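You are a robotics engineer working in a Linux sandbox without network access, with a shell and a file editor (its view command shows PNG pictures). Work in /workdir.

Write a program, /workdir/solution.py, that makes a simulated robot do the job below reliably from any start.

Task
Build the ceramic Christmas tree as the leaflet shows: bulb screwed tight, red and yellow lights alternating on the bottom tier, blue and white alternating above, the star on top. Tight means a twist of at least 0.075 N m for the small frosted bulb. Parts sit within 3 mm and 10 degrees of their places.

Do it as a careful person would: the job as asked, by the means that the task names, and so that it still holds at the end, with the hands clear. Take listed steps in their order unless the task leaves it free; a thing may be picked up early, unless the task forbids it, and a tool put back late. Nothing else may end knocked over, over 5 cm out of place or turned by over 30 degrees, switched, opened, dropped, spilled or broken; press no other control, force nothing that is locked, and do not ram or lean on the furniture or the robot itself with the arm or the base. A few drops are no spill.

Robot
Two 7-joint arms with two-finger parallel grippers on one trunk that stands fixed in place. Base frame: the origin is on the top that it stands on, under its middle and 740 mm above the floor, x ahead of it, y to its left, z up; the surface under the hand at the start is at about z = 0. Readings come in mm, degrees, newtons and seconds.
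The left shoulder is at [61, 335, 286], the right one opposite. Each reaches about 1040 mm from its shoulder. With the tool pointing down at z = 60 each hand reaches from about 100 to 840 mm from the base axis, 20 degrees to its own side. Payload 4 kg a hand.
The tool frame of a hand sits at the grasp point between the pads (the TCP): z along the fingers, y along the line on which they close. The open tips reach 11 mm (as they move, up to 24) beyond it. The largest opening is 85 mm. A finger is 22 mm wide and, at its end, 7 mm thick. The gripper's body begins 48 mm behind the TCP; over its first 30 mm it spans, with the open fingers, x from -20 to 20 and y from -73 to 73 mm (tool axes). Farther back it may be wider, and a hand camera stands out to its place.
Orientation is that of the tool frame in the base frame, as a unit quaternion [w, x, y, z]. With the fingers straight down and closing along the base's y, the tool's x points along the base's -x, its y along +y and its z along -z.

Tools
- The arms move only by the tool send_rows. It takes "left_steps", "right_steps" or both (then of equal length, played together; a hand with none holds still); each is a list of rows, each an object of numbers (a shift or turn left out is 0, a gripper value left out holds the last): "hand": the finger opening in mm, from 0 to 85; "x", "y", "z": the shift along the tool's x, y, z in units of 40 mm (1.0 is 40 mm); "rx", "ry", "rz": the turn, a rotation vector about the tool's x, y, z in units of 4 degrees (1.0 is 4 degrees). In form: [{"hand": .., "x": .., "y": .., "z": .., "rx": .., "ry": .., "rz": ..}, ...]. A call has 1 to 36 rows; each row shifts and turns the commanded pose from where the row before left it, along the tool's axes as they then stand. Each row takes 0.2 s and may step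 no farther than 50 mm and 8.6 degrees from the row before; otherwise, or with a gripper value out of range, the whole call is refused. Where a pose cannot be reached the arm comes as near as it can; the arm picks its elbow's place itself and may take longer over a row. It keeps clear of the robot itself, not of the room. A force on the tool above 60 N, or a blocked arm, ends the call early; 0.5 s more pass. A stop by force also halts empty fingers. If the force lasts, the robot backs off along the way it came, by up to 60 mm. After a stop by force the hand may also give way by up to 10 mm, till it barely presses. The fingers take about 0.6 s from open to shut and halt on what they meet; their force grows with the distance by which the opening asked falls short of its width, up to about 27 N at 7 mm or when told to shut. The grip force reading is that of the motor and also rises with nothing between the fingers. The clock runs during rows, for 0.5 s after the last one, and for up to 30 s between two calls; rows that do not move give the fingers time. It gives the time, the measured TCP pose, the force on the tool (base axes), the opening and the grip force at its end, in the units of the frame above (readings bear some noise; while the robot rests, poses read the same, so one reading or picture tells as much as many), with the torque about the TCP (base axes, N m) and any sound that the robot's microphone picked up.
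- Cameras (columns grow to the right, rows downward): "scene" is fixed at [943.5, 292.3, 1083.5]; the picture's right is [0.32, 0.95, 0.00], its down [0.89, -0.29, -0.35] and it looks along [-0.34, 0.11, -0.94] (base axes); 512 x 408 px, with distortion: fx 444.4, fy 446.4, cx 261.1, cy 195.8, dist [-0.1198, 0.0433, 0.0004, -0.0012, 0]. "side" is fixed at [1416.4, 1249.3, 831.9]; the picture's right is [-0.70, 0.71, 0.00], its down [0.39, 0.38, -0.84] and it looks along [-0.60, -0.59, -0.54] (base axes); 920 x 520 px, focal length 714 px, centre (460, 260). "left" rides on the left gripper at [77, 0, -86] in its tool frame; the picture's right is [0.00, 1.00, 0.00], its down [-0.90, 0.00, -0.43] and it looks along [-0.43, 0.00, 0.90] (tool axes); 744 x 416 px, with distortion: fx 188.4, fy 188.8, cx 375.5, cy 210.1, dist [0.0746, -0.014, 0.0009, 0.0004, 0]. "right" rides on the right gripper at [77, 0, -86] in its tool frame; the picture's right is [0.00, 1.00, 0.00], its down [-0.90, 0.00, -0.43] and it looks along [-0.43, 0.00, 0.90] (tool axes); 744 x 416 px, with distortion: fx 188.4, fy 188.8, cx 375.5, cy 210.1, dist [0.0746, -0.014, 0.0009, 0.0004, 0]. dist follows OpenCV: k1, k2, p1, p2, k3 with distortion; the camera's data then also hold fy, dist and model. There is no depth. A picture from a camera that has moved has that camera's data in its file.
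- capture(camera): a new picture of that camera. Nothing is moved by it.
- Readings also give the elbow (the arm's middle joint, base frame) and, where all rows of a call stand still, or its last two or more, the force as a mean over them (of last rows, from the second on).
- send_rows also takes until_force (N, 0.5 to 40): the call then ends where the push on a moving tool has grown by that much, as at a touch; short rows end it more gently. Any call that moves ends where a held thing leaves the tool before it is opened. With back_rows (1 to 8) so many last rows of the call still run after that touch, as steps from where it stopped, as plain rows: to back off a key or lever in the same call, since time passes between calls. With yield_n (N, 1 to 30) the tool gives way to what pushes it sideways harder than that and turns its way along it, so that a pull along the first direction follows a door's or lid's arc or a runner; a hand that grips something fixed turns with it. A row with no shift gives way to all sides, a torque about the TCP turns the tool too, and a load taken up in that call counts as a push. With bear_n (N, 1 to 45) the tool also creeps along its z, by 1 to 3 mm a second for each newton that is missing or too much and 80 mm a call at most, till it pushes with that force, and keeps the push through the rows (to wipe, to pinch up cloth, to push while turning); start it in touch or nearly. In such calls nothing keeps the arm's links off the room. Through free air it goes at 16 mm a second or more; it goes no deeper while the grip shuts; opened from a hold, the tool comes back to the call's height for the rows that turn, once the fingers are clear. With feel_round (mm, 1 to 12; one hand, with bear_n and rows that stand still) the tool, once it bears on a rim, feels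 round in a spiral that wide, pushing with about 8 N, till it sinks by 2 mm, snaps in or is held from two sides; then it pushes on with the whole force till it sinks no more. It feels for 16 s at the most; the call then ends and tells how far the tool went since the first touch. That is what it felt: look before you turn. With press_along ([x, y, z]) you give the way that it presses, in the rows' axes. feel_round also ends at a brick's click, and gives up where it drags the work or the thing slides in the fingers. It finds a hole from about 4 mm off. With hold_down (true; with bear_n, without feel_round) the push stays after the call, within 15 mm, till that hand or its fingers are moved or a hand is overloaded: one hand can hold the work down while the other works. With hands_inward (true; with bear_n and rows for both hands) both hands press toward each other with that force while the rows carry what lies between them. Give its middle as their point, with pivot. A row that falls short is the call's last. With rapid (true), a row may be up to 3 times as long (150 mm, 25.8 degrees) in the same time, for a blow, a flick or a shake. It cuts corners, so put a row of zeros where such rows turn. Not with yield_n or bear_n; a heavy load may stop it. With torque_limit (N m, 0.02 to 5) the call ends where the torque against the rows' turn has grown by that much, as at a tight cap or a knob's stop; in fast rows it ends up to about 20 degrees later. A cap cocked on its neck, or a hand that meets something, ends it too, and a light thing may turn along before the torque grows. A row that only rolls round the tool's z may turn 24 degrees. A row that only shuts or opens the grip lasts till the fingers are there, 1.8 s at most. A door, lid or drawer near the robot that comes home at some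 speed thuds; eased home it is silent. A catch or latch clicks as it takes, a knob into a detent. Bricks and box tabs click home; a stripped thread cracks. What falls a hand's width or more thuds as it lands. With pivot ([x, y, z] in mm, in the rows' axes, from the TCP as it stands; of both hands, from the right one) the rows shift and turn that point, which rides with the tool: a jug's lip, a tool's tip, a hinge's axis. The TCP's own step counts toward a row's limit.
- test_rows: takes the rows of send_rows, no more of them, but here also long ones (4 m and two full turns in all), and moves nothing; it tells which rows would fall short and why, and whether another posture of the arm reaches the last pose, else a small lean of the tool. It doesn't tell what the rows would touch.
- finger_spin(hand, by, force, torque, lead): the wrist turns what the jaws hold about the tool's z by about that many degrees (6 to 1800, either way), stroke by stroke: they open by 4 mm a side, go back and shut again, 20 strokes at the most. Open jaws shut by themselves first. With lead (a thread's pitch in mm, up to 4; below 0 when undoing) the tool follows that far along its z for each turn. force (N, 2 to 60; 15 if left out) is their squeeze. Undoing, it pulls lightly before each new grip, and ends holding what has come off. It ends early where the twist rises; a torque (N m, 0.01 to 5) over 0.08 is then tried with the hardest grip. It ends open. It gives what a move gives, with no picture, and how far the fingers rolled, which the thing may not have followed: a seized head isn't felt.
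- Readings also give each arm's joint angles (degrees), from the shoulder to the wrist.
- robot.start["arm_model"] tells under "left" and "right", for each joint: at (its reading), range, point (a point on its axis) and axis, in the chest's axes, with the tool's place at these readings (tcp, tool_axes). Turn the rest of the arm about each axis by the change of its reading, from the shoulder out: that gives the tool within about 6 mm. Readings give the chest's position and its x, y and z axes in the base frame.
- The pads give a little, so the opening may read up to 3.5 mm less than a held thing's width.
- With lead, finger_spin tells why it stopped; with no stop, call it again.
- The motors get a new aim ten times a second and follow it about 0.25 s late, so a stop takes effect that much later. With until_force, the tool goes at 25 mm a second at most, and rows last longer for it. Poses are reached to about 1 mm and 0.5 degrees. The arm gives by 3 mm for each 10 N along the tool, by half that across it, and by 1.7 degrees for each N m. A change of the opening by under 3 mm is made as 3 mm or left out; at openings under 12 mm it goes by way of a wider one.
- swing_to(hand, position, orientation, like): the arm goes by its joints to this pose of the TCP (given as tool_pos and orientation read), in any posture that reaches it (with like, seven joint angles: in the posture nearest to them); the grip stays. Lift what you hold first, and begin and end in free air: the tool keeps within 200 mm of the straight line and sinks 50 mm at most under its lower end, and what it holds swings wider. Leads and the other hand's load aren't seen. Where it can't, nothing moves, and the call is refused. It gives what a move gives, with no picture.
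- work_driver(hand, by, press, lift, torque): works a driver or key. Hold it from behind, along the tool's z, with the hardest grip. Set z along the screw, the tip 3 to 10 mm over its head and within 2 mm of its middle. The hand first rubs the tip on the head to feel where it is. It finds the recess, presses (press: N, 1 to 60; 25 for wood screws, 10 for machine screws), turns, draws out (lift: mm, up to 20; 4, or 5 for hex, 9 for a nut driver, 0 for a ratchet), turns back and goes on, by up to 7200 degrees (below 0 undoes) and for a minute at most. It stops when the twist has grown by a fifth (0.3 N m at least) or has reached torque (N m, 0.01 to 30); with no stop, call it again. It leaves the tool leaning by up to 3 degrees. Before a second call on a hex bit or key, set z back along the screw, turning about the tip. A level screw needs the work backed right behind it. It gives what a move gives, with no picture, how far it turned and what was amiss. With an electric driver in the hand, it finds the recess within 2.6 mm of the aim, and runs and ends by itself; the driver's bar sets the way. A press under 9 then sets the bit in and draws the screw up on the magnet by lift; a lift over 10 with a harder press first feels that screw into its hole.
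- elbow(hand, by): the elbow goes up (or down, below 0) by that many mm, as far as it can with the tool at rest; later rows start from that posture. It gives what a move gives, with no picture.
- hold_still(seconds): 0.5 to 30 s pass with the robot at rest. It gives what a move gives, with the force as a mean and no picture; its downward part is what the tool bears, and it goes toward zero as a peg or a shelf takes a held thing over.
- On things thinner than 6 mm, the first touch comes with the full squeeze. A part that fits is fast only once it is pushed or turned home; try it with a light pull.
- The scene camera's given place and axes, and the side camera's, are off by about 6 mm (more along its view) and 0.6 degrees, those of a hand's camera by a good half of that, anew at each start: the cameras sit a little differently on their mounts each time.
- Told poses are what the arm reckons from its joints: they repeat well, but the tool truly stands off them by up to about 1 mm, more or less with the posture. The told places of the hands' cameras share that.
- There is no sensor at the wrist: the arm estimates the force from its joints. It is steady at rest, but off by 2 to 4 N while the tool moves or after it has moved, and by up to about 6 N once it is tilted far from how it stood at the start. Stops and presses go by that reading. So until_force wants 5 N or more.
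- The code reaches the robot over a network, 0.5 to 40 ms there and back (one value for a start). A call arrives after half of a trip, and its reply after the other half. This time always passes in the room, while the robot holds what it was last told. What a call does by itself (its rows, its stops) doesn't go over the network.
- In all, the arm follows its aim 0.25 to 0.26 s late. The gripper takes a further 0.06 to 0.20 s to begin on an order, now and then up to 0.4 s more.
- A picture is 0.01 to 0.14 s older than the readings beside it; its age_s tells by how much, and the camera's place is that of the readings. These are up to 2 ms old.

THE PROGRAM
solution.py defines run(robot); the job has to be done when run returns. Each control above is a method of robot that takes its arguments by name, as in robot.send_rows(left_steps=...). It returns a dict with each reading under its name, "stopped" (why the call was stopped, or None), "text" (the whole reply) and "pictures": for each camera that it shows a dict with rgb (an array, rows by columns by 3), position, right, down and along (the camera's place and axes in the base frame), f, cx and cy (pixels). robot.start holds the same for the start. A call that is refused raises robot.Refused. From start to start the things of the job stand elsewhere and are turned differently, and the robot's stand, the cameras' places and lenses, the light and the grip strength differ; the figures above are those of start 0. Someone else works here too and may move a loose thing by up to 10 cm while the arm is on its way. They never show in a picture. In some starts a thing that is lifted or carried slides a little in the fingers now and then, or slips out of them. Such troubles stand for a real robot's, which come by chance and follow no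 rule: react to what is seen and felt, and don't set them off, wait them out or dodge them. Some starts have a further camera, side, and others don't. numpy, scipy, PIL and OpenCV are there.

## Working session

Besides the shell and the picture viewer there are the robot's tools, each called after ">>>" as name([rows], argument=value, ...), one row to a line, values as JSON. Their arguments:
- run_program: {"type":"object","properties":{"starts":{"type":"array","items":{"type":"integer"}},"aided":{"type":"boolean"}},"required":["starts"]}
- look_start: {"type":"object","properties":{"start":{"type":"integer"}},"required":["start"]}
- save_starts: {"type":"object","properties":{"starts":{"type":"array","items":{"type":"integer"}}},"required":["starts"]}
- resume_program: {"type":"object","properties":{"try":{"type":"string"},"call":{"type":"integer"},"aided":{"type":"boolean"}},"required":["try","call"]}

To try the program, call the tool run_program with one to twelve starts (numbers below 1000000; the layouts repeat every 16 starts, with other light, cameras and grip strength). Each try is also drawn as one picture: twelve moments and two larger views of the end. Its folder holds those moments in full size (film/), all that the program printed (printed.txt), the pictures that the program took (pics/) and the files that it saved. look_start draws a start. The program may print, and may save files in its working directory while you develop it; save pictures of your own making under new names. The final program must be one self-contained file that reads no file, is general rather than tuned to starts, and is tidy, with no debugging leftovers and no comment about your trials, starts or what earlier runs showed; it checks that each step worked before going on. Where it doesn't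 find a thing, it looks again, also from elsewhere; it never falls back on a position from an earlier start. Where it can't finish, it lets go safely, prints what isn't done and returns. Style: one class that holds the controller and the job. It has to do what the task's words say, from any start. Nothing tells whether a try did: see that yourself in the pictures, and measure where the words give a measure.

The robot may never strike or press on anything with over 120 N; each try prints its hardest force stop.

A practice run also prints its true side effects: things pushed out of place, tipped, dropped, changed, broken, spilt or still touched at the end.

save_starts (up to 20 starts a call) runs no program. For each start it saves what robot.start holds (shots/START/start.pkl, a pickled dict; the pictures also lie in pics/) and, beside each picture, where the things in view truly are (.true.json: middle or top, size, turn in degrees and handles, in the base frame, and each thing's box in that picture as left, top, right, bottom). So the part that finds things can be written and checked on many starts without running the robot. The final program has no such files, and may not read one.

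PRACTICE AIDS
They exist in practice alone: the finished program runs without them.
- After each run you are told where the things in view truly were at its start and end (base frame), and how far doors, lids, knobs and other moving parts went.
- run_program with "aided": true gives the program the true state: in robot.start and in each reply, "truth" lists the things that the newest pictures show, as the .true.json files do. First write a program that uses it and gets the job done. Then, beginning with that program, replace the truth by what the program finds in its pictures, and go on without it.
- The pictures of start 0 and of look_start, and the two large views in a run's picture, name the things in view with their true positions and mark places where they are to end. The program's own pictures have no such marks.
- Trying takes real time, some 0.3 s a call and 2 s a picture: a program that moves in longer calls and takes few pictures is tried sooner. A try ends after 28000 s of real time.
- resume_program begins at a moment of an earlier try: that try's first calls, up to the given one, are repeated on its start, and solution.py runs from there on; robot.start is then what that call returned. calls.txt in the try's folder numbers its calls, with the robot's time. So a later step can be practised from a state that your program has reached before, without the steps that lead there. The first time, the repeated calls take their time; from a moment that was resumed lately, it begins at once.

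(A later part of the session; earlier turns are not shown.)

View /workdir/v/a.png

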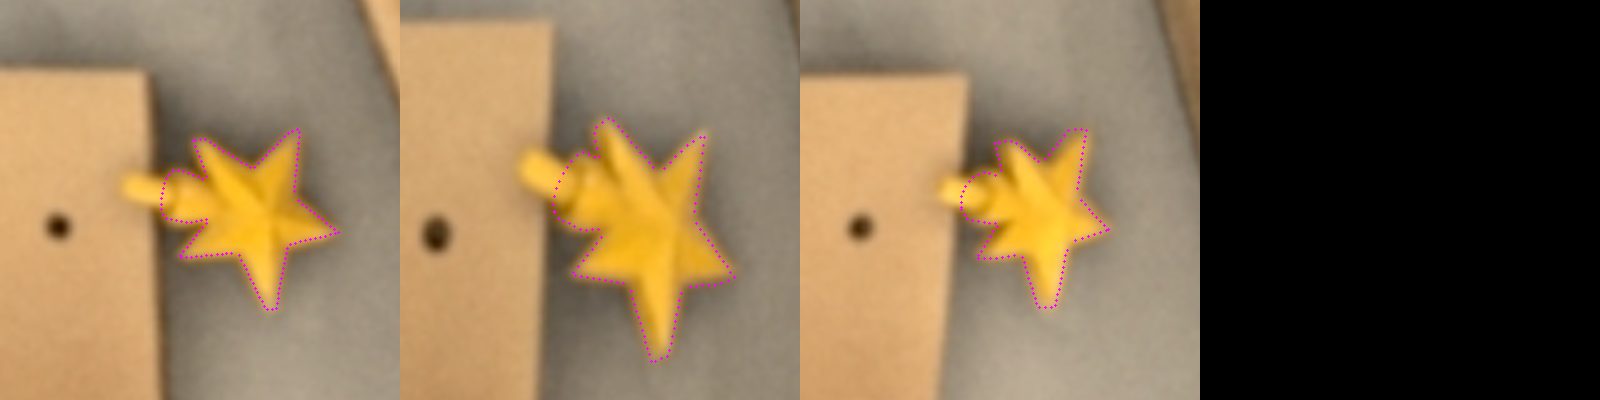

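```bash
cd /workdir; ls; wc -l src/*.py; cat dev/mk.sh; cat dev/debug.py
```

```text
__pycache__
data
dev
pics
runs
shots
solution.py
src
start0
v
  138 src/a_head.py
  321 src/b_vision.py
   53 src/c_hand.py
  233 src/d_find.py
  227 src/e_move.py
  128 src/f_plan.py
  148 src/g_hand.py
  177 src/h_job.py
    4 src/z_run.py
 1429 total
#!/bin/bash
cd /workdir
if [ "$1" = final ]; then cat src/*.py > solution.py; else cat src/[a-y]_*.py dev/debug.py > solution.py; fi
python3 -m py_compile solution.py && wc -l solution.py


import sys, pickle, time, traceback
np.set_printoptions(suppress=True, precision=1, linewidth=250)


DROPS = lambda dice: ["star", "peg", dice.choice(["bulb", "large", "medium", "top"])]
LOG = open("log.txt", "w")


class Debug(TreeBuilder):
    n = 0
    def log(self, *a):
        print(f"[{self.reply['t']:.0f}|{self.calls}]", *a, file=LOG, flush=True)
    calls = 0
    def read(self, reply):
        self.calls += 1
        super().read(reply)
        if reply.get("stopped") and "as much as was asked" not in reply["stopped"]:
            self.log("STOP", reply["stopped"][:110], reply["left_ft_force"], self.pose)
        for line in reply["text"].split("\n"):
            if "sound" in line or "heard" in line or "micro" in line:
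                self.log("SOUND", line)
    def look(self):
        self.calls += 1
        r = self.robot.capture(camera="left")
        self.truth = r.get("truth") or []
        view = self.as_view(r["pictures"]["left"], self.frame(self.pose), self.opening)
        view.n = self.n
        ok, jpg = cv2.imencode(".png", view.picture["rgb"])
        pickle.dump(dict(picture={**view.picture, "rgb": jpg}, tool=view.tool, opening=self.opening, mount=self.mount, grey=self.grey,
                         things=self.things, held=self.held, hold=self.hold, truth=self.truth, pose=self.pose, call=self.calls), open(f"v{self.n:03d}.pkl", "wb"))
        self.n += 1
        return view
    def error(self, thing):
        mid = {"peg": 18, "base": 23, "large": 30.5, "medium": 29, "top": 31}.get(thing.kind)
        name = thing.colour + " peg" if thing.colour else thing.kind
        T = [t for t in self.truth if name in t["name"]]
        if not T or mid is None:
            return ""
        c = self.on(thing, mid * UP)
        t = min(T, key=lambda t: np.linalg.norm(c - t["centre"]))
        return f"err {c - t['centre']} truetilt {t['tilt']}"
    def name(self, t):
        return (t.colour or "") + t.kind
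    def refit(self, thing, view, *a, **k):
        p, R = thing.p, thing.R
        try:
            return super().refit(thing, view, *a, **k)
        finally:
            self.log(f"  v{view.n} refit", self.name(thing), f"seen {thing.seen:.2f}/{thing.sharp:.1f} d", thing.p - p, Rotation.from_matrix(thing.R @ R.T).as_rotvec(degrees=True), self.error(thing))
    def refit_held(self, view):
        t = self.held; p, R = t.p, t.R
        turned = super().refit_held(view)
        self.log(f"  v{view.n} held", self.name(t), f"seen {t.seen:.2f}/{t.sharp:.1f} d", (t.p - p) @ view.tool.R, Rotation.from_matrix(t.R @ R.T).as_rotvec(degrees=True) @ view.tool.R, self.error(t), "w", self.opening)
        return turned
    def confirm(self, thing, view):
        if thing.seat and thing.kind in SMALL:
            f = Record(**vars(thing)); self.fit(f, [view], (1, 1, 0, 0, 0, 4 * (thing.kind == 'star')), caution=0.05)
            self.log(f"  v{view.n} confirm", self.name(thing), f"seen {f.seen:.2f}/{f.sharp:.1f} d", f.p - thing.p, self.error(thing))
        super().confirm(thing, view)
    def pick(self, thing, plan):
        self.log("PICK", self.name(thing), thing.p, "lying" * int(thing.R[2, 2] < .5), "pose", self.hand_pose(thing, plan.hold).round(), f"cost {plan.cost:.1f} open", plan.opening)
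        super().pick(thing, plan)
    def insert(self, seat, turn):
        self.log("  insert", seat.host and seat.host.kind, self.over_seat(seat, turn, 0).round(), "j", np.round(self.reply["left_joint angles"]))
        self.into = seat
        try:
            super().insert(seat, turn)
        finally:
            self.into = None
    into = None
    def feel(self, pose, step, force):
        short = super().feel(pose, step, force)
        if self.into and step < 2:
            self.log("    poke at", self.held.p - self.seat_frame(self.into).p, bool(self.reply["stopped"]))
        elif short > 1.5 or self.reply["stopped"]:
            self.log("    feel short", (self.pose - pose)[:3], self.reply["left_ft_force"], bool(self.reply["stopped"]))
        return short
    def attempt(self, action):
        def logged():
            try:
                action()
            except RuntimeError as e:
                self.log("TROUBLE", e, self.pose, "j", np.round(self.reply["left_joint angles"]))
                raise
        return super().attempt(logged)
    drops = []
    def send(self, rows, hand="left", **options):
        if self.held and self.held.kind in self.drops and not options and len(rows) > 1 and not self.into \
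                and self.dice.random() < (0.03 if self.held.kind == "peg" else 0.025 * len(rows) + 0.05):
            k = self.dice.integers(1, len(rows))
            self.drops.remove(self.held.kind)
            rows = rows[:k + 1]; rows[k] = {**rows[k], "hand": min(85, self.width + 5)}
            self.read(self.robot.send_rows(left_steps=rows[:36]))
            self.log("DROP", self.name(self.held), self.held.p)
            rows = [{"hand": 0}]
            slipped, self.held = self.held, None
            slipped.p = slipped.p * (1, 1, 0)
            self.grip(min(self.width + 8, 85))
            self.lose(slipped, "was dropped on purpose")
        super().send(rows, hand, **options)
    def lift_elbow(self):
        z, n = self.reply["left_elbow"][2], self.calls
        super().lift_elbow()
        if z < 410: self.log("    elbow", z, self.reply["left_elbow"][2], self.pose.round())
    def calibrate(self, views):
        ok = super().calibrate(views)
        self.log("CALIB", ok, np.round(self.mount, 2).tolist())
        return ok
    def take_stock(self, views):
        before = list(self.things); t0 = time.process_time()
        super().take_stock(views)
        new = [t for t in self.things if not any(t is b for b in before)]
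        self.log("STOCK", len(views), "missing", self.missing(), f"cpu {time.process_time() - t0:.0f}",
                 [f"{self.name(t)} {t.p} {t.seen:.2f}" for t in new if len(new) < 5 or t.seen < .85])


class Spy:
    def __init__(self, robot):
        self.r = robot
    def __getattr__(self, name):
        return getattr(self.r, name)
    def finger_spin(self, **k):
        r = self.r.finger_spin(**k)
        print("SPIN", k, r["stopped"], r.get("fingers rolled"), r["left_tool_pos"], r["left_gripper_width"], file=LOG, flush=True)
        return r


def run(robot):
    b = Debug(Spy(robot))
    b.dice = np.random.default_rng(int(robot.start["pictures"]["left"]["rgb"].sum()) + 1)
    b.drops = list(DROPS(b.dice))
    try:
        b.build()
    except Exception:
        b.log(traceback.format_exc()); print("CRASH", sys.exc_info()[1])
    b.log("END cpu", round(time.process_time()))
```

```bash
cd /workdir; cat src/a_head.py src/b_vision.py
```

```text
"""Builds the ceramic Christmas tree with the left arm and its hand camera.

Lengths are in mm, angles in degrees, places in the robot's base frame. A thing's own frame has its
origin in the middle of its foot (of a light, the bulb and the star: the end of the stem) and z up
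along its axis.
"""
from functools import lru_cache, partial
from itertools import product
from types import SimpleNamespace as Record

import cv2
import numpy as np
from scipy.optimize import least_squares
from scipy.spatial import ConvexHull
from scipy.spatial.transform import Rotation

UP = np.array([0.0, 0.0, 1.0])
TABLE = ((380, 755), (-20, 870))                # x and y range of the table top that is searched
UPPER_ARM, FOREARM, WRIST = 420.5, 316.0, 309.0
CAMERA = (77, 0, -86)                           # in the tool's frame
# The leaflets' boards and the neighbouring kits as boxes: x range, y range, top.
FURNITURE = [((0, 365 - 0.61 * z), (-10, 435), z + 25) for z in range(0, 265, 25)] + [
    ((0, 350), (425, 900), 270), ((0, 366), (425, 900), 15), ((0, 366), (-400, -10), 270), ((0, 800), (-400, -22), 110)]
# Where the camera looks down on the table from: x, y, yaw.
SURVEY = ((470, 760, -25), (470, 500, -25), (470, 220, -35), (560, 200, -90), (600, 520, -90), (600, 800, -90),
          (690, 740, -180), (690, 460, -180), (660, 170, -180), (580, 400, -270), (580, 660, -270))

PARTS = {("tray", None): 1, ("block", None): 1, ("star", None): 1, ("base", None): 1, ("large", None): 1,
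         ("medium", None): 1, ("top", None): 1, ("bulb", None): 1,
         ("peg", "red"): 3, ("peg", "yellow"): 3, ("peg", "blue"): 3, ("peg", "white"): 3}
LIGHTS = {"large": ("yellow", "red"), "medium": ("white", "blue")}  # white goes over yellow, blue over red
SMALL = ("peg", "bulb", "star")
TIGHT = 0.12                                    # twist in N m to which the bulb is screwed
WOOD = {"tray": (40, 108), "block": (22.5, 65)}  # half sizes of the lights' tray and of the star's block
WOOD_TOP = 22.0
TRAY_HOLES = np.array([(x, y, WOOD_TOP) for x in (-21, 21) for y in range(-90, 91, 36)])
BULB_HOLE = np.array([0.0, -32.5, WOOD_TOP])    # in the block
STAR_FOOT = np.array([0.0, 32.5, 10.0])         # in the block

# Tiers. frills: the inner edge of each white frill as (radius between two tips, radius at a tip,
# height, angle of a tip); sockets and bore: (radius, height).
TIERS = {
    "large": Record(frills=((64, 76, 12, 0), (44.8, 51.8, 32, 15)), sockets=(71, 20.5), bore=(16.6, 61)),
    "medium": Record(frills=((47.7, 56.6, 12, 0), (30, 34.4, 32, 15)), sockets=(51, 20.5), bore=(11.7, 58)),
    "top": Record(frills=((31.5, 36.7, 12, 0), (22, 25, 32, 15)), sockets=None, bore=(2.8, 62)),
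}
# The bulk of the round things as discs (radius, top), widest first.
BULK = {
    "base": ((57, 18), (50, 32), (26, 46)),
    "large": ((81, 14), (77, 22), (56, 35), (44, 41), (34, 47), (26, 61)),
    "medium": ((61, 14), (57, 22), (38, 34), (29, 40), (24, 45), (19.5, 58)),
    "top": ((39, 14), (28, 34), (17, 44), (9, 62)),
}
TREE = ((81, 79), (61, 125), (20, 137))         # that of the lower tiers with their lights
# The bulk of the small things as balls (place along the axis, radius).
BALLS = {"peg": ((3, 3), (10, 4), (17, 6.3), (24, 6.3), (32, 4)),
         "bulb": ((5, 6), (14, 7), (24, 9.5), (34, 11), (45, 9.5)),
         "star": ((4, 4), (14, 6), (36.5, 24))}
# Of a lying thing: where along it it is thickest, its axis's height there, and its turn about that axis.
LYING = {"peg": (21, 6.2, 0), "bulb": (34, 11, 0), "star": (36.5, 6.4, 90)}
BASE_CIRCLES = ((25.4, 44.5), (46.1, 32.7))
# Profiles (height, radius) of the convex parts of turned things.
PEG_STEM = ((0, 2.6), (12, 2.6))
PEG_BODY = ((12, 4.8), (17, 5.8), (23, 6.2), (27.5, 5.5), (31.5, 3.9), (36.3, 0.8))
BULB_THREAD = ((0, 4), (2, 5.7), (15, 5.7))
BULB_GLASS = tuple((34 - 20.5 * np.cos(a), 11 * np.sin(a)) for a in np.linspace(0.5, np.pi, 16))

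# How the things are gripped. spares: by how much the fingers open wider than the thing on their way in; turns: the
# turns about its axis at which it can be taken. A style is (tilt of the hand against the thing, x and z of the grip
# point in the tool's frame, its place along the thing's axis, the width there and, for a grip from end to end, the
# hand's swing). There are styles for an upright thing, for standing up a lying one, and for shifting a lying one.
LEANS = ((0, 0), (-14, -2), (14, 2), (-24, -4), (-32, -4), (24, 4), (32, 4))
ACROSS = [(side * tilt, side * x, z) for tilt, x, z in ((90, 0, 19.5), (90, -7, 19.5), (90, 7, 19.5), (65, -7, 21), (115, 7, 21),
                                                        (50, -7.5, 20.6), (130, 7.5, 20.6)) for side in (1, -1)]
ALL_ROUND = range(0, 360, 15)
GRIPS = {
    "peg": Record(spares=(12, 7), turns=ALL_ROUND,
                  upright=[(tilt, x, 18, 22.5, 12.4) for tilt, x in LEANS + ((0, -7), (0, 7), (-14, 6), (14, -6))],
                  standing_up=[(tilt, -7.5, 20.4, 22, 12.4) for tilt in (40, 32, 50)],
                  shifting=[(tilt, x, z, 21, 12.4) for tilt, x, z in ACROSS]
                  + [(90, -6.5, 19.5, 6, 5.2), (-90, 6.5, 19.5, 6, 5.2)]
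                  + [(tilt, x, z - 1, 18, 36, 90) for tilt, x, z in ACROSS]),
    "bulb": Record(spares=(14, 7), turns=ALL_ROUND, upright=[(tilt, x, 15, 34, 21.6) for tilt, x in LEANS],
                   standing_up=[(tilt, -4.5, 18, 34, 21.6) for tilt in (40, 32, 50)],
                   shifting=[(tilt, x, 17, 34, 21.6) for tilt, x, _ in ACROSS] + [(90, -5, 16, 8, 11.5), (-90, 5, 16, 8, 11.5)]),
    "star": Record(spares=(15, 8), turns=(0, 180), upright=[(tilt, 0, 17, 37, 12.8) for tilt, _ in LEANS[:4]],
                   standing_up=[(tilt, -7, 18.8, 44, 45) for tilt in (40, 32, 50)],
                   shifting=[(tilt, x, z - 1.7, 44, 45) for tilt, x, z in ACROSS]),
    "large": Record(spares=(20,), turns=ALL_ROUND, upright=[(tilt, 0, 14, 54, 52) for tilt, _ in LEANS[:3]]),
    "medium": Record(spares=(20,), turns=ALL_ROUND, upright=[(tilt, 0, 15, 53, 38.8) for tilt, _ in LEANS[:3]]),
    "top": Record(spares=(20,), turns=ALL_ROUND, upright=[(tilt, 0, 16, 54, 17.6) for tilt, _ in LEANS[:3]]),
}
# Where each part goes: the part under it, its height on that part, how deep it enters, the steps in which it may be turned.
STACK = {"bulb": ("base", 40.5, 5.5, 15), "large": ("base", 32, 14, 15), "medium": ("large", 46.5, 14.5, 60),
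         "top": ("medium", 43.5, 14.5, 30), "star": ("top", 50, 12, 60)}

# The qualities of a picture that are looked at, from its red, green and blue as shares of the table's.
CHANNELS = {
    "red": lambda r, g, b: r - np.maximum(2 * g - b, b),
    "yellow": lambda r, g, b: np.minimum(r, g) - b,
    "gold": lambda r, g, b: np.minimum(r, g) - np.minimum(b, 1.1),
    "blue": lambda r, g, b: b - np.maximum(r, g),
    "green": lambda r, g, b: g - np.maximum(r, b),
    "white": lambda r, g, b: (np.minimum(r, g) + 2 * b) / 3,
    "light": lambda r, g, b: (r + g) / 2,
    "frill": lambda r, g, b: (r + b) / 2,
    "wood": lambda r, g, b: r - b,
    "shaded": lambda r, g, b: cv2.merge((r, g, b)),
}
# What an edge must stand out by in them.
NOISE = {"red": 0.06, "yellow": 0.06, "gold": 0.06, "blue": 0.06, "green": 0.03, "white": 0.025, "shaded": 0.05, "light": 0.05, "frill": 0.1}


class TreeBuilder:
    """The controller of the arm, the camera work and the job."""

    def __init__(self, robot):
        self.robot = robot
        self.random = np.random.default_rng(0)
        self.shoulder = np.add(robot.start["chest position"], robot.start["arm_model"]["left"]["point"][1])
        self.mount = np.zeros(6)    # shift and turn of the hand camera from its told place
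        self.grey = np.ones(3)      # the table's colour in the pictures
        self.things = []            # the things whose places are known
        self.ghosts = []            # missing things, which the hand still keeps clear of where they last were
        self.held = None            # the thing in the fingers
        self.hold = None            # the tool's frame in that of the held thing
        self.width = 0              # the opening with which it is held
        self.origin = None          # the seat that it was taken from
        self.aim = None             # the pose at which the hand is to take or leave a thing
        self.barred = []            # such poses with which there was trouble
        self.lost_at = None         # where a thing last went missing
        self.adrift = False         # whether the tree, as far as it is built, has to be found anew
        self.troubles = 0           # how often something has gone wrong
        self.surveyed = False
        self.wound = 0              # how far the bulb has been screwed in
        self.tight = False
        self.inspected = False
        self.read(robot.start)

    # ------------------------------------------------------------------ geometry

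    @staticmethod
    def turn(axis, degrees):
        return Rotation.from_euler(axis, degrees, degrees=True).as_matrix()

    @classmethod
    def hand_axes(cls, angles):
        """Tool axes for (yaw, roll, tilt): the camera faces along yaw, and the fingers lean that way by tilt."""
        return cls.turn("ZXY", np.multiply(angles, (1, 1, -1))) * (-1, 1, -1)

    @staticmethod
    def heading(vector):
        return float(np.degrees(np.arctan2(vector[1], vector[0])))

    @staticmethod
    def wrap(angle, period=360):
        return (angle + period / 2) % period - period / 2

    @classmethod
    def thing(cls, kind, position, yaw=0.0, colour=None):
        return Record(kind=kind, colour=colour, p=np.array(position, float), R=cls.turn("z", yaw), seat=None, level=position[2])

    @staticmethod
    def upright(frame):
        return frame.R[2, 2] > 0.7

    @staticmethod
    def chain(*frames):
        """The frame that results where each frame is given in the one before it."""
        p, R = np.zeros(3), np.eye(3)
        for frame in frames:
            p, R = p + R @ frame.p, R @ frame.R
        return Record(p=p, R=R)

    @staticmethod
    def inverse(frame):
        return Record(p=-frame.p @ frame.R, R=frame.R.T)

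    @classmethod
    def frame(cls, pose):
        """The tool's frame at a pose (x, y, z, yaw, roll, tilt)."""
        return Record(p=pose[:3], R=cls.hand_axes(pose[3:]))

    @staticmethod
    def pose_of(frame):
        return np.r_[frame.p, Rotation.from_matrix(frame.R * (-1, 1, -1)).as_euler("ZXY", degrees=True) * (1, 1, -1)]

    @staticmethod
    def on(thing, points):
        """Points of a thing's own frame in the base frame."""
        return np.asarray(points, float) @ thing.R.T + thing.p

    @staticmethod
    def ring(radius, height, count, centre=(0, 0)):
        angles = np.arange(count) * 2 * np.pi / count
        return np.c_[centre[0] + radius * np.cos(angles), centre[1] + radius * np.sin(angles), np.full(count, height)]

    # ------------------------------------------------------------------ pictures

    def as_view(self, picture, tool, opening):
        view = Record(picture=picture, tool=tool, opening=opening, channels={})
        self.place_camera(view)
        return view

    def place_camera(self, view):
        """Sets the camera's pose, corrected for its mount, and marks the pixels that the hand hides."""
        view.eye, view.axes = self.mounted(view.picture, self.mount)
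        view.free = np.zeros(view.picture["rgb"].shape[:2], np.uint8)
        view.free[3:-3, 3:-3] = 1
        for low, high in self.hand_boxes(view.opening)[:-3]:
            low = np.maximum(low, (-99, -99, -85))
            self.hide(view, self.on(view.tool, list(product(*zip(low, high)))))

    def hide(self, view, corners):
        cv2.fillConvexPoly(view.free, cv2.convexHull(np.round(self.project(view, corners)).astype(np.int32)), 0)

    def without(self, view, things):
        """The view without the pixels that these things cover."""
        view = Record(**{**vars(view), "free": view.free.copy()})
        for thing in filter(None, things):
            self.hide(view, self.on(thing, self.bulk_points(thing)))
        return view

    @staticmethod
    def mounted(picture, mount):
        axes = np.array([picture["right"], picture["down"], picture["along"]], float).T
        return picture["position"] + axes @ mount[:3], axes @ Rotation.from_rotvec(mount[3:], degrees=True).as_matrix()

    @staticmethod
    def project(view, points):
        """Pixel places of points; those outside the lens's field land far outside the picture."""
        picture = view.picture
        local = ((points - view.eye) @ view.axes).astype(np.float32)
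        depth = np.maximum(local[..., 2], np.hypot(local[..., 0], local[..., 1]) / 2.4 + 1e-3)
        x, y = local[..., 0] / depth, local[..., 1] / depth
        k1, k2, p1, p2, k3 = map(float, picture.get("dist", (0,) * 5))
        r2 = x * x + y * y
        radial = 1 + r2 * (k1 + r2 * (k2 + r2 * k3))
        u = x * radial + 2 * p1 * x * y + p2 * (r2 + 2 * x * x)
        v = y * radial + 2 * p2 * x * y + p1 * (r2 + 2 * y * y)
        return np.stack([u * picture["f"] + picture["cx"], v * picture.get("fy", picture["f"]) + picture["cy"]], -1)

    @staticmethod
    def sample(image, pixels, border=cv2.BORDER_REPLICATE):
        pixels = np.asarray(pixels, np.float32)
        grid = pixels.reshape(-1, pixels.shape[-2], 2)
        values = cv2.remap(image, grid, None, cv2.INTER_LINEAR, borderMode=border)
        return values.reshape(pixels.shape[:-1] + image.shape[2:])

    def visible(self, view, pixels):
        return self.sample(view.free, pixels, cv2.BORDER_CONSTANT) > 0

    def channel(self, view, name):
        """One quality of a picture, such as its redness; "pale" is what is whiter than its surroundings."""
        if name not in view.channels and name == "pale":
            white = self.channel(view, "white")
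            view.channels[name] = white - cv2.medianBlur(np.clip(white * 128, 0, 255).astype(np.uint8), 45) / np.float32(128)
        elif name not in view.channels:
            shares = cv2.GaussianBlur((view.picture["rgb"] / self.grey).astype(np.float32), (0, 0), 0.6)
            view.channels[name] = CHANNELS[name](*cv2.split(shares))
        return view.channels[name]

    @staticmethod
    def over_table(points, margin=0):
        (x0, x1), (y0, y1) = TABLE
        x, y = points[..., 0], points[..., 1]
        return (x > x0 + margin) & (x < x1 - margin) & (y > y0 + margin) & (y < y1 - margin)

    @staticmethod
    def table_grid(height, step=1.5):
        (x0, x1), (y0, y1) = TABLE
        x, y = np.meshgrid(np.arange(x0 - 15, x1 + 15, step), np.arange(y0 - 15, y1 + 15, step), indexing="ij")
        return np.stack([x, y, np.full_like(x, height)], -1)

    def top_view(self, views, name, height):
        """A map of the table as seen from above, sharp at that height: the median of all views."""
        grid = self.table_grid(height)
        layers, count = [], 0
        for view in views:
            pixels = self.project(view, grid)
            reach = np.linalg.norm(grid[..., :2] - view.eye[:2], axis=-1)
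            good = self.visible(view, pixels) & (reach < 1.1 * (view.eye[2] - height))
            layers.append(np.where(good, self.sample(self.channel(view, name), pixels), 9))
            count = count + good
        ranked = np.sort(layers, axis=0)
        layer = sum(np.take_along_axis(ranked, np.maximum(i, 0)[None], 0)[0] for i in ((count - 1) // 2, count // 2)) / 2
        layer[count == 0] = np.median(layer[count > 0]) if count.any() else 0
        return layer.astype(np.float32)

    def candidates(self, layer, inside, outside, yaws=(0,), count=1, least=0.02):
        """The places (x, y, yaw) where a map is highest at a shape's inside points and low at its outside points."""
        grid = self.table_grid(0)
        step = grid[1, 0, 0] - grid[0, 0, 0]
        half = int(np.linalg.norm(np.r_[inside, outside][:, :2], axis=1).max() / step) + 3
        scores = []
        for yaw in yaws:
            kernel = np.zeros((2 * half + 1, 2 * half + 1), np.float32)
            for points, sign in ((inside, 1), (outside, -1)):
                cells = np.round(points @ self.turn("z", yaw).T / step).astype(int)[:, :2] + half
                np.add.at(kernel, tuple(cells.T), sign / len(points))
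            scores.append(cv2.filter2D(layer, -1, cv2.GaussianBlur(kernel, (0, 0), 0.7), borderType=cv2.BORDER_REPLICATE))
        score, best = np.max(scores, 0) * self.over_table(grid), np.argmax(scores, 0)
        cells = map(tuple, np.argwhere((score >= cv2.dilate(score, np.ones((9, 9), np.uint8))) & (score > least)))
        return [(*grid[cell][:2], yaws[best[cell]]) for cell in sorted(cells, key=lambda cell: -score[cell])[:count]]

    # ------------------------------------------------------------------ how the things look

    @classmethod
    def convex_parts(cls, thing):
        """The small things as convex parts, each with the channel in which it stands out."""
        def turned(profile):
            return np.vstack([cls.ring(radius, height, 24) for height, radius in profile])

        if thing.kind == "peg":
            return [(thing.colour, turned(PEG_BODY)), (thing.colour, turned(PEG_STEM))]
        if thing.kind == "bulb":
            return [("white", turned(BULB_GLASS)), ("yellow", turned(BULB_THREAD))]
        parts = []
        for tip in range(0, 360, 72):
            corners = [(radius * np.sin(np.radians(tip + side)), y, 36.5 + radius * np.cos(np.radians(tip + side)))
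                       for radius, side, half in ((24, 0, 2.5), (10.3, 36, 2.5), (10.3, -36, 2.5), (0, 0, 6.4))
                       for y in (-half, half)]
            parts.append(("gold", np.array(corners)))
        return parts + [("gold", turned(((12, 5.8), (18, 5.5), (24, 3))))]

    @classmethod
    def silhouette(cls, thing, eye):
        """The outline of a small thing as seen from eye, given in the thing's frame."""
        parts = cls.convex_parts(thing)
        ray = parts[0][1].mean(0) - eye
        distance = np.linalg.norm(ray)
        side = np.cross(ray, (0.6, 0.8, 0.01))
        frame = np.array([side, np.cross(side, ray), ray])
        frame /= np.linalg.norm(frame, axis=1, keepdims=True)

        def flat(points):
            local = (points - eye) @ frame.T
            return local[:, :2] / local[:, 2:] * distance

        hulls = [ConvexHull(flat(corners)) for _, corners in parts]
        for (name, corners), hull in zip(parts, hulls):
            loop = np.r_[hull.vertices, hull.vertices[0]]
            along = np.r_[0, np.cumsum(np.linalg.norm(np.diff(hull.points[loop], axis=0), axis=1))]
            marks = np.arange(0, along[-1], distance / 190)
            points, ahead = (np.stack([np.interp(marks + shift, along, c, period=along[-1]) for c in corners[loop].T], 1)
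                             for shift in (0, 0.2))
            keep = np.ones(len(points), bool)
            for other in hulls:
                if other is not hull:
                    keep &= (flat(points) @ other.equations[:, :2].T + other.equations[:, 2]).max(1) > 0.6
            yield name, points[keep], ahead[keep]

    @classmethod
    def frill(cls, shape, angles):
        inner, outer, height, tip = shape
        radius = inner + (outer - inner) * (1 - np.abs(cls.wrap(angles - tip, 30)) / 15) ** 1.9
        return np.c_[radius * np.cos(np.radians(angles)), radius * np.sin(np.radians(angles)), np.full(len(angles), height)]

    @classmethod
    def sockets(cls, kind):
        return cls.ring(*TIERS[kind].sockets, 6)

    @classmethod
    def markings(cls, thing, eye):
        """The edges on a large thing that can be seen from eye, given in the thing's frame."""
        def circle(name, radius, height, centre=(0, 0), dark_inside=True):
            points = cls.ring(radius, height, int(10 + 2.5 * radius), centre)
            radial = points - (centre[0], centre[1], height)
            return name, points, points + np.cross(UP, radial) * (-0.2 if dark_inside else 0.2) / radius

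        def facing(curve, slope):
            name, points, ahead = curve
            normal = points * (1, 1, 0) / np.hypot(*points.T[:2])[:, None] * np.tan(np.radians(slope)) + UP
            keep = ((eye - points) * normal).sum(1) > 0
            return name, points[keep], ahead[keep]

        def rectangle(x, y):
            corners = np.array([(x, -y, WOOD_TOP), (x, y, WOOD_TOP), (-x, y, WOOD_TOP), (-x, -y, WOOD_TOP)])
            for a, b in zip(corners, np.roll(corners, -1, 0)):
                points = np.linspace(a, b, 14)[1:-1]
                yield "light", points, points + (b - a) * 0.002

        if thing.kind == "tray":
            return [circle("light", 3, WOOD_TOP, hole) for hole in TRAY_HOLES]
        if thing.kind == "block":
            return [circle("light", 6.5, WOOD_TOP, BULB_HOLE), *rectangle(*WOOD["block"])]
        if thing.kind == "base":
            boss, shelf = (circle("white", *size, dark_inside=False) for size in BASE_CIRCLES)
            return [circle("frill", 8, 46), boss, facing(shelf, 40)]
        tier = TIERS[thing.kind]
        curves = [circle("green" if tier.sockets else "light", *tier.bore)]
        angles = np.arange(1.25, 360, 2.5)
        for shape, slope in zip(tier.frills, (68, 55)):
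            bare = np.abs(cls.wrap(angles, 60)) > (8 if tier.sockets and shape is tier.frills[0] else 0)
            curves.append(facing(("frill", cls.frill(shape, angles[bare]), cls.frill(shape, angles[bare] - 0.2)), slope))
        if tier.sockets:
            curves += [facing(circle("light", 3, hole[2], hole), 50) for hole in cls.sockets(thing.kind)]
        return curves

    def edges(self, thing, views, gap):
        """Per view and channel: points on the thing's edges, and the step in pixels to their bright side."""
        found = []
        for view in views:
            eye = (view.eye - thing.p) @ thing.R
            curves = list(self.silhouette(thing, eye) if thing.kind in SMALL else self.markings(thing, eye))
            for name in sorted({curve[0] for curve in curves if len(curve[1])}):
                points, ahead = (np.vstack([curve[i] for curve in curves if curve[0] == name]) for i in (1, 2))
                pixels = self.project(view, self.on(thing, points))
                along = self.project(view, self.on(thing, ahead)) - pixels
                step = along[:, ::-1] * (gap, -gap) / (np.linalg.norm(along, axis=1, keepdims=True) + 1e-9)
                keep = self.visible(view, pixels - step) & self.visible(view, pixels + step)
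                if thing is self.held and name == "white":
                    name = "shaded"
                elif thing.kind == "peg" and thing is not self.held and self.upright(thing):
                    keep &= points[:, 2] > (19 if name == "white" else 11)      # below that it is in its own shadow
                if keep.any():
                    found.append((view, name, points[keep], step[keep]))
        return found

    def contrast(self, edges, positions, axes):
        """For each of several poses, by how many noise levels each edge point stands out."""
        columns = [np.zeros((len(positions), 0))]
        for view, name, points, step in edges:
            pixels = self.project(view, points @ axes.transpose(0, 2, 1) + positions[:, None])
            image = self.channel(view, name)
            rise = (self.sample(image, pixels + step) - self.sample(image, pixels - step)) / NOISE[name]
            columns.append(np.abs(rise).mean(-1) if name == "shaded" else rise)
        return np.hstack(columns)

    def judge(self, thing, views):
        """Notes the share of a thing's edges that the views show (NaN where it is out of view), and how sharply."""
        values = self.contrast(self.edges(thing, views, 1.0), thing.p[None], thing.R[None])
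        thing.seen, thing.sharp = (np.tanh(values).mean(), np.arcsinh(values).mean()) if values.size >= 12 else (np.nan, 0)

    def fit(self, thing, views, spread, frame=np.eye(3), caution=0.01):
        """Moves a thing's pose onto its edges in the views; spread is how far (3 shifts, 3 turns) it may be off."""
        spread = np.array(spread, float)
        free = spread > 0
        middle = UP * {"peg": 20, "bulb": 34, "star": 36}.get(thing.kind, 20)
        centre, axes = self.on(thing, middle), thing.R

        def poses(shares):
            change = np.zeros((len(shares), 6))
            change[:, free] = shares * spread[free]
            turned = Rotation.from_rotvec(change[:, 3:] @ frame.T, degrees=True).as_matrix() @ axes
            return centre + change[:, :3] @ frame.T - turned @ middle, turned

        mean, scatter = np.zeros(free.sum()), np.eye(free.sum())
        for gap in (2.0, 1.4, 0.9, 0.9):
            edges = self.edges(thing, views, gap)
            if sum(len(points) for _, _, points, _ in edges) < 12:
                break
            for _ in range(2):
                shares = self.random.multivariate_normal(mean, scatter, 45 * free.sum())
                score = np.arcsinh(self.contrast(edges, *poses(shares))).mean(1) - caution * (shares ** 2).sum(1)
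                best = shares[np.argsort(-score)[:len(shares) // 9]]
                mean, scatter = best.mean(0), 0.85 * np.cov(best.T).reshape(scatter.shape) + 0.15 * scatter
            (thing.p,), (thing.R,) = poses(mean[None])
        self.judge(thing, views)
```

```bash
cd /workdir; cat src/c_hand.py src/d_find.py
```

```text
    # ------------------------------------------------------------------ the hand and the arm

    @staticmethod
    def finger_tip(opening):
        """How far the finger tips reach beyond the TCP."""
        return float(np.interp(opening, (0, 25, 40, 52, 65, 75, 85), (24.2, 24, 23, 21.5, 18.5, 15.5, 11)))

    @classmethod
    def hand_boxes(cls, opening):
        """The hand as boxes (low corner, high corner) in the tool's frame; the last three are out of the camera's sight."""
        tip, gap = cls.finger_tip(opening), opening / 2
        finger = [((-11, gap, tip - 38), (11, gap + 7.5, tip)),
                  ((-8, gap + 7, tip - 38), (8, gap + 14, tip - 4)),
                  ((-20, gap * 0.6 + 3, -78), (20, gap + 18, tip - 37)),
                  ((-15, gap, -78), (15, min(gap + 42, 74), tip - 44))]
        mirrored = [((low[0], -high[1], low[2]), (high[0], -low[1], high[2])) for low, high in finger]
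        span = min(gap + 58, 74)
        return finger + mirrored + [((-20, -span, -100), (20, span, -48)), ((-38, -45, -150), (38, 45, -78)),
                                    ((38, -25, -112), (98, 25, -72)), ((0, -48, -163), (86, 48, -134)),
                                    ((-56, -19, -118), (-33, 19, -78))]

    @classmethod
    @lru_cache
    def hand_points(cls, opening):
        """Points all over the hand and the wrist, in the tool's frame."""
        clouds = [cls.ring(50, height, 24) for height in range(-300, -149, 25)]
        for low, high in cls.hand_boxes(opening):
            spacing = 6 if high[2] > 0 else 11
            grid = np.array(list(product(*(np.linspace(a, b, int((b - a) / spacing) + 2) for a, b in zip(low, high)))))
            clouds.append(grid[((grid == low) | (grid == high)).any(1)])
        return np.vstack(clouds)

    def posture(self, pose):
        """The arm with its elbow up: points along it, its stretch, and its last three joint angles."""
        axes = self.hand_axes(pose[3:])
        wrist = pose[:3] - WRIST * axes[:, 2]
        line = wrist - self.shoulder
        stretch = np.linalg.norm(line)
        line /= stretch
        across = np.cross(UP, line) / np.hypot(*line[:2])
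        along = min((stretch ** 2 + UPPER_ARM ** 2 - FOREARM ** 2) / (2 * stretch), UPPER_ARM)
        elbow = self.shoulder + along * line + np.sqrt(UPPER_ARM ** 2 - along ** 2) * np.cross(line, across)
        forearm = (wrist - elbow) / np.linalg.norm(wrist - elbow)
        hinge = np.cross(forearm, axes[:, 2])

        def between(a, b, axis):
            return np.degrees(np.arctan2(np.cross(a, b) @ axis, a @ b))

        joints = (between(across, hinge, forearm), np.degrees(np.arccos(forearm @ axes[:, 2])),
                  self.wrap(between(hinge, -axes[:, 1], axes[:, 2]) + 8))
        links = np.r_[np.linspace(self.shoulder, elbow, 9)[4:], np.linspace(elbow, wrist, 7)[1:]]
        return links, stretch, joints

    # ------------------------------------------------------------------ finding the things

    @staticmethod
    def prisms(thing):
        """A thing's bulk as upright prisms: x, y, heading, half length, half width, rounding, top."""
        x, y, z = thing.p
        axis = thing.R[:, 2]
        yaw = np.degrees(np.arctan2(thing.R[1, 0], thing.R[0, 0]))
        if thing.kind in WOOD:
            return [(x, y, yaw, *WOOD[thing.kind], 0, WOOD_TOP)]
        if thing.kind == "star" and axis[2] > 0.9:
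            return [(x, y, yaw, 23, 3, 0, z + 46), (x, y, yaw, 2, 0, 6.5, z + 61)]
        if thing.kind in BULK:
            return [(x, y, 0, 0, 0, radius, z + top) for radius, top in BULK[thing.kind]]
        balls = BALLS[thing.kind]
        if axis[2] > 0.9:
            return [(x, y, 0, 0, 0, max(radius for _, radius in balls), z + sum(balls[-1]))]
        return [(*(thing.p + along * axis)[:2], 0, 0, 0, radius, z + along * axis[2] + radius) for along, radius in balls]

    @staticmethod
    def gaps(points, prisms):
        """Horizontal and vertical distance of each point from each prism; below zero within it."""
        x, y, yaw, length, width, rounding, top = np.array(prisms, float).reshape(-1, 7).T
        dx, dy = points[..., :1] - x, points[..., 1:2] - y
        cos, sin = np.cos(np.radians(yaw)), np.sin(np.radians(yaw))
        a, b = np.abs(dx * cos + dy * sin) - length, np.abs(dy * cos - dx * sin) - width
        beside = np.hypot(np.maximum(a, 0), np.maximum(b, 0)) + np.minimum(np.maximum(a, b), 0) - rounding
        return beside, points[..., 2:] - top

    def covered(self, points, things, margin):
        """Which points lie within a margin of the ground that these things cover."""
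        prisms = [prism for thing in things for prism in self.prisms(thing)[:1 if thing.kind in BULK else None]]
        return (self.gaps(np.asarray(points, float), prisms)[0] < margin).any(-1)

    def close_views(self, thing, views, count=4):
        middle = self.on(thing, UP * 20)
        views = [view for view in views if self.visible(view, self.project(view, middle[None]))[0]]
        return sorted(views, key=lambda view: np.linalg.norm(view.eye - middle))[:count]

    def best_fit(self, guesses, views, spread, caution=0.01):
        """Fits each guess at a thing and returns the one that the views show best."""
        for guess in guesses:
            self.fit(guess, self.close_views(guess, views), spread, caution=caution)
        return max(guesses, key=lambda guess: guess.sharp)

    def table_colour(self, views):
        grid = self.table_grid(0, 12).reshape(-1, 3)
        colours = []
        for view in views:
            pixels = self.project(view, grid)
            colours.append(self.sample(view.picture["rgb"], pixels)[self.visible(view, pixels)])
        return np.median(np.vstack(colours), axis=0)

    def wood_places(self, layer, half_x, half_y):
        """Where a wooden board of this size may lie."""
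        x, y = np.meshgrid(np.arange(-half_x - 6, half_x + 7, 3), np.arange(-half_y - 6, half_y + 7, 3))
        points = np.c_[x.ravel(), y.ravel(), np.zeros(x.size)]
        inside = (np.abs(points[:, 0]) < half_x) & (np.abs(points[:, 1]) < half_y)
        return self.candidates(np.clip(layer, 0, 0.35), points[inside], points[~inside], range(0, 180, 3))

    def hole_pixel(self, view, hole, reach):
        """The pixel at the middle of a tray hole that lies within reach of the given place, if it is in plain view."""
        offsets = np.arange(-reach - 9, reach + 9.1, 0.5)
        patch = np.stack([*np.meshgrid(offsets, offsets, indexing="ij"), np.zeros((len(offsets),) * 2)], -1) + hole
        pixels = self.project(view, patch)
        light = self.sample(self.channel(view, "light"), pixels)
        spots = cv2.GaussianBlur(light, (0, 0), 9) - cv2.GaussianBlur(light, (0, 0), 3)
        middle = patch[18:-18, 18:-18].reshape(-1, 3)[spots[18:-18, 18:-18].argmax()]
        radius = np.linalg.norm(patch - middle, axis=-1)
        wood, dark = np.median(light[abs(radius - 7) < 1]), light[radius < 3].min()
        if dark > 0.7 * wood or light[abs(radius - 7) < 1].min() < 0.75 * wood or not self.visible(view, pixels)[radius < 8].all():
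            return None
        weight = np.clip(((wood - light) / (wood - dark) - 0.3) / 0.4, 0, 1) * (radius < 6.5)
        return self.project(view, (patch * weight[..., None]).sum((0, 1)) / weight.sum())

    def calibrate(self, views):
        """Finds how the camera sits on its mount from the tray's holes. Returns whether that worked."""
        self.grey = self.table_colour(views)
        for view in views:
            view.channels.clear()
        places = self.wood_places(self.top_view(views, "wood", WOOD_TOP), *WOOD["tray"])
        if not places:
            return False
        guess = np.r_[self.mount, places[0]]

        def holes(values):
            return self.on(self.thing("tray", (*values[6:8], 0), values[8]), TRAY_HOLES)

        def errors(values):
            lenses = [self.mounted(view.picture, values[:6]) for view in views]
            places = holes(values)
            return np.concatenate([self.project(Record(picture=views[i].picture, eye=lenses[i][0], axes=lenses[i][1]), places[j])
                                   - pixel for i, j, pixel in sightings] + [values[:6] * (0.01, 0.01, 0.01, 0.1, 0.1, 0.1)])

        for reach in (14, 4):
            sightings = [(i, j, self.hole_pixel(view, hole, reach)) for i, view in enumerate(views)
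                         for j, hole in enumerate(holes(guess)) if np.linalg.norm((hole - view.eye)[:2]) < 240]
            sightings = [sighting for sighting in sightings if sighting[2] is not None]
            if len(sightings) < 24:
                return False
            result = least_squares(lambda change: errors(guess + change - 1), np.ones(9), loss="soft_l1", f_scale=0.3, diff_step=0.02)
            guess = guess + result.x - 1
            self.mount = guess[:6]
            for view in views:
                self.place_camera(view)
        return np.median(np.abs(result.fun)) < 0.3

    def all_of(self, kind, colour=None):
        return [thing for thing in self.things if thing.kind == kind and colour in (None, thing.colour)]

    def one(self, kind):
        if not self.all_of(kind):
            raise RuntimeError(f"the {kind} is not to be seen")
        return self.all_of(kind)[0]

    def missing(self):
        """The (kind, colour) of the things whose places aren't known."""
        return [part for part, count in PARTS.items() if len(self.all_of(*part)) < count]

    def take_stock(self, views):
        """Adds the missing things that these views show to the known ones."""
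        known = [thing for thing in self.things if not (self.adrift and self.root(thing).kind == "base")]
        views = [self.without(view, [thing for thing in known if thing.kind == "peg"]) for view in views]
        clear = [self.without(view, [thing for thing in known if thing.kind in BULK]) for view in views]
        maps = {}

        def layer(name, height):
            if (name, height) not in maps:
                maps[name, height] = self.top_view(clear, name, height)
            low = [thing for thing in self.things if not (self.adrift and self.root(thing).kind == "base") and thing.p[2] < height]
            return np.where(self.covered(self.table_grid(0), low, 2), np.median(maps[name, height]), maps[name, height])

        if self.adrift:
            self.find_tree(clear, layer)
        for kind, colour in self.missing():
            finder = self.find_wood if kind in WOOD else self.find_ceramic if kind in BULK else self.find_small
            found = self.find_seated(views, kind, colour) + finder(clear, layer, kind, colour)
            for thing in sorted(found, key=lambda thing: -thing.sharp):
                middle = self.on(thing, UP * 20)
                room = self.free([thing.seat]) if thing.seat else self.over_table(middle) and not self.covered(middle, self.standing(thing), 4)
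                if (kind, colour) in self.missing() and thing.seen > self.enough(thing) and room:
                    self.things.append(thing)
        self.ghosts = [ghost for ghost in self.ghosts if (ghost.kind, ghost.colour) in self.missing()]

    @staticmethod
    def enough(thing):
        """The share of a thing's edges that has to be seen: less where it is partly hidden, and for the glinting star."""
        if thing.kind in SMALL:
            return (0.6 if thing.seat else 0.75) - 0.2 * (thing.kind == "star")
        return 0.5

    def standing(self, thing):
        """The known things that stand too low to have that thing under them."""
        return [other for other in self.things if other is not self.held and other.p[2] < self.prisms(thing)[0][6]]

    def find_wood(self, views, layer, kind, colour):
        return [self.best_fit([self.thing(kind, (x, y, 0) + self.turn("z", yaw)[:, 1] * shift, yaw + turn)
                               for shift in (-10, -5, 0, 5, 10) for turn in (0, 180)], views, (2, 2, 0, 0, 0, 1.5))
                for x, y, yaw in self.wood_places(layer("wood", WOOD_TOP), *WOOD[kind])]

    def find_seated(self, views, kind, colour):
        """A thing in one of the places that are made for it."""
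        seats = self.tray_seats() + self.socket_seats(colour) if kind == "peg" else self.stack_seats(kind) + self.block_seats(kind)
        turns = range(0, 180, 30) if kind == "star" else range(0, 60, 10) if kind in TIERS else (0,)
        spread = (1, 1, 0, 0, 0, {"star": 12, "peg": 0, "bulb": 0}.get(kind, 4))
        found = [self.best_fit([self.seated(kind, colour, seat, turn) for turn in turns], views, spread, 0.05) for seat in seats]
        return [thing for thing in found if self.sits(thing)]

    def ceramic_places(self, layer, kind, level=0):
        """Where the base or a tier may stand at that height."""
        radius = BULK[kind][0][0]
        name, most = ("white", 1.6) if kind == "base" else ("green", 0.15)
        inside = np.vstack([self.ring(r, 0, int(2 * r)) for r in np.arange(2, 0.8 * radius, 2)])
        return self.candidates(np.clip(layer(name, level + 28), 0, most), inside, self.ring(radius + 6, 0, 90), count=2)

    def ceramic_near(self, views, kind, place, level=0):
        best = self.thing(kind, (*place[:2], level))
        turn = 4 * (kind != "base")
        for spread, step in ((4, 10), (1.5, 15)):
            yaws = self.heading(best.R[:, 0]) + np.arange(0, 60 if turn else 1, step)
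            best = self.best_fit([self.thing(kind, best.p, yaw) for yaw in yaws], views, (spread, spread, 0, 0, 0, turn))
        return best

    def find_ceramic(self, views, layer, kind, colour):
        return [self.ceramic_near(views, kind, place) for place in self.ceramic_places(layer, kind)]

    def find_tree(self, views, layer):
        """Finds the tree anew by its widest and its highest part, taking it to have turned as little as may be."""
        parts = [part for part in self.load(self.one("base")) if part.kind in BULK]
        widest, highest = parts[:2][-1], parts[-1]
        places = [highest.p] + self.ceramic_places(layer, widest.kind, widest.level)
        found = max((self.ceramic_near(views, highest.kind, place, highest.level) for place in places), key=lambda found: found.sharp)
        if found.seen > 0.45:
            period = 30 if highest.kind == "top" else 60
            found.R = highest.R @ self.turn("z", self.wrap(self.heading(highest.R.T @ found.R[:, 0]), period))
            self.shift(parts[0], self.chain(found, self.inverse(highest)))
            self.adrift = False

    def laid(self, kind, middle, heading, colour=None):
        """A small thing on its side, its thickest place over middle, its tip towards heading."""
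        along, height, turn = LYING[kind]
        thing = self.thing(kind, (middle[0], middle[1], height), 0, colour)
        thing.R = self.turn("ZYZ", (heading, 90, turn))
        thing.p -= along * thing.R[:, 2]
        return thing

    def find_small(self, views, layer, kind, colour):
        """The star, the bulb or the lights of one colour, standing or lying on the table."""
        count = PARTS[kind, colour] - len(self.all_of(kind, colour))
        name = "gold" if kind == "star" else "pale" if colour in (None, "white") else colour
        found = []
        if kind == "peg":
            inside = np.r_[self.ring(1.5, 0, 6), self.ring(4, 0, 12)]
            for x, y, _ in self.candidates(np.maximum(layer(name, 22), -0.05), inside, self.ring(9, 0, 24), count=count + 4):
                found.append(self.best_fit([self.thing(kind, (x, y, 0), 0, colour)], views, (2, 2, 0, 0, 0, 0)))
        if kind == "star":
            inside, outside = np.r_[self.ring(7, 0, 10), self.ring(16, 0, 5)], -np.r_[self.ring(16, 0, 5), self.ring(22, 0, 5)]
            turns = range(0, 360, 72)
        else:
            profile = PEG_STEM + PEG_BODY if kind == "peg" else BULB_GLASS
            along = np.arange(profile[0][0], profile[-1][0], 1.5)
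            radius = np.interp(along, *zip(*profile))
            inside, outside = (np.vstack([np.c_[along - LYING[kind][0], side * width, 0 * along] for side in (-1, 1)])
                               for width in (radius / 2, radius + 3))
            turns = (0, 180)
        for x, y, yaw in self.candidates(np.maximum(layer(name, 8), -0.05), inside, outside, range(0, 360, 15), count + 2):
            thing = self.best_fit([self.laid(kind, (x, y), yaw + turn, colour) for turn in turns], views, (3, 3, 0, 0, 0, 8))
            for _ in range(3):
                if 0.4 < thing.seen < 0.93 or kind == "star":       # it may lean on something
                    self.fit(thing, self.close_views(thing, views), (2, 2, 2, 8, 8, 4))
            found.append(thing)
        return found
```

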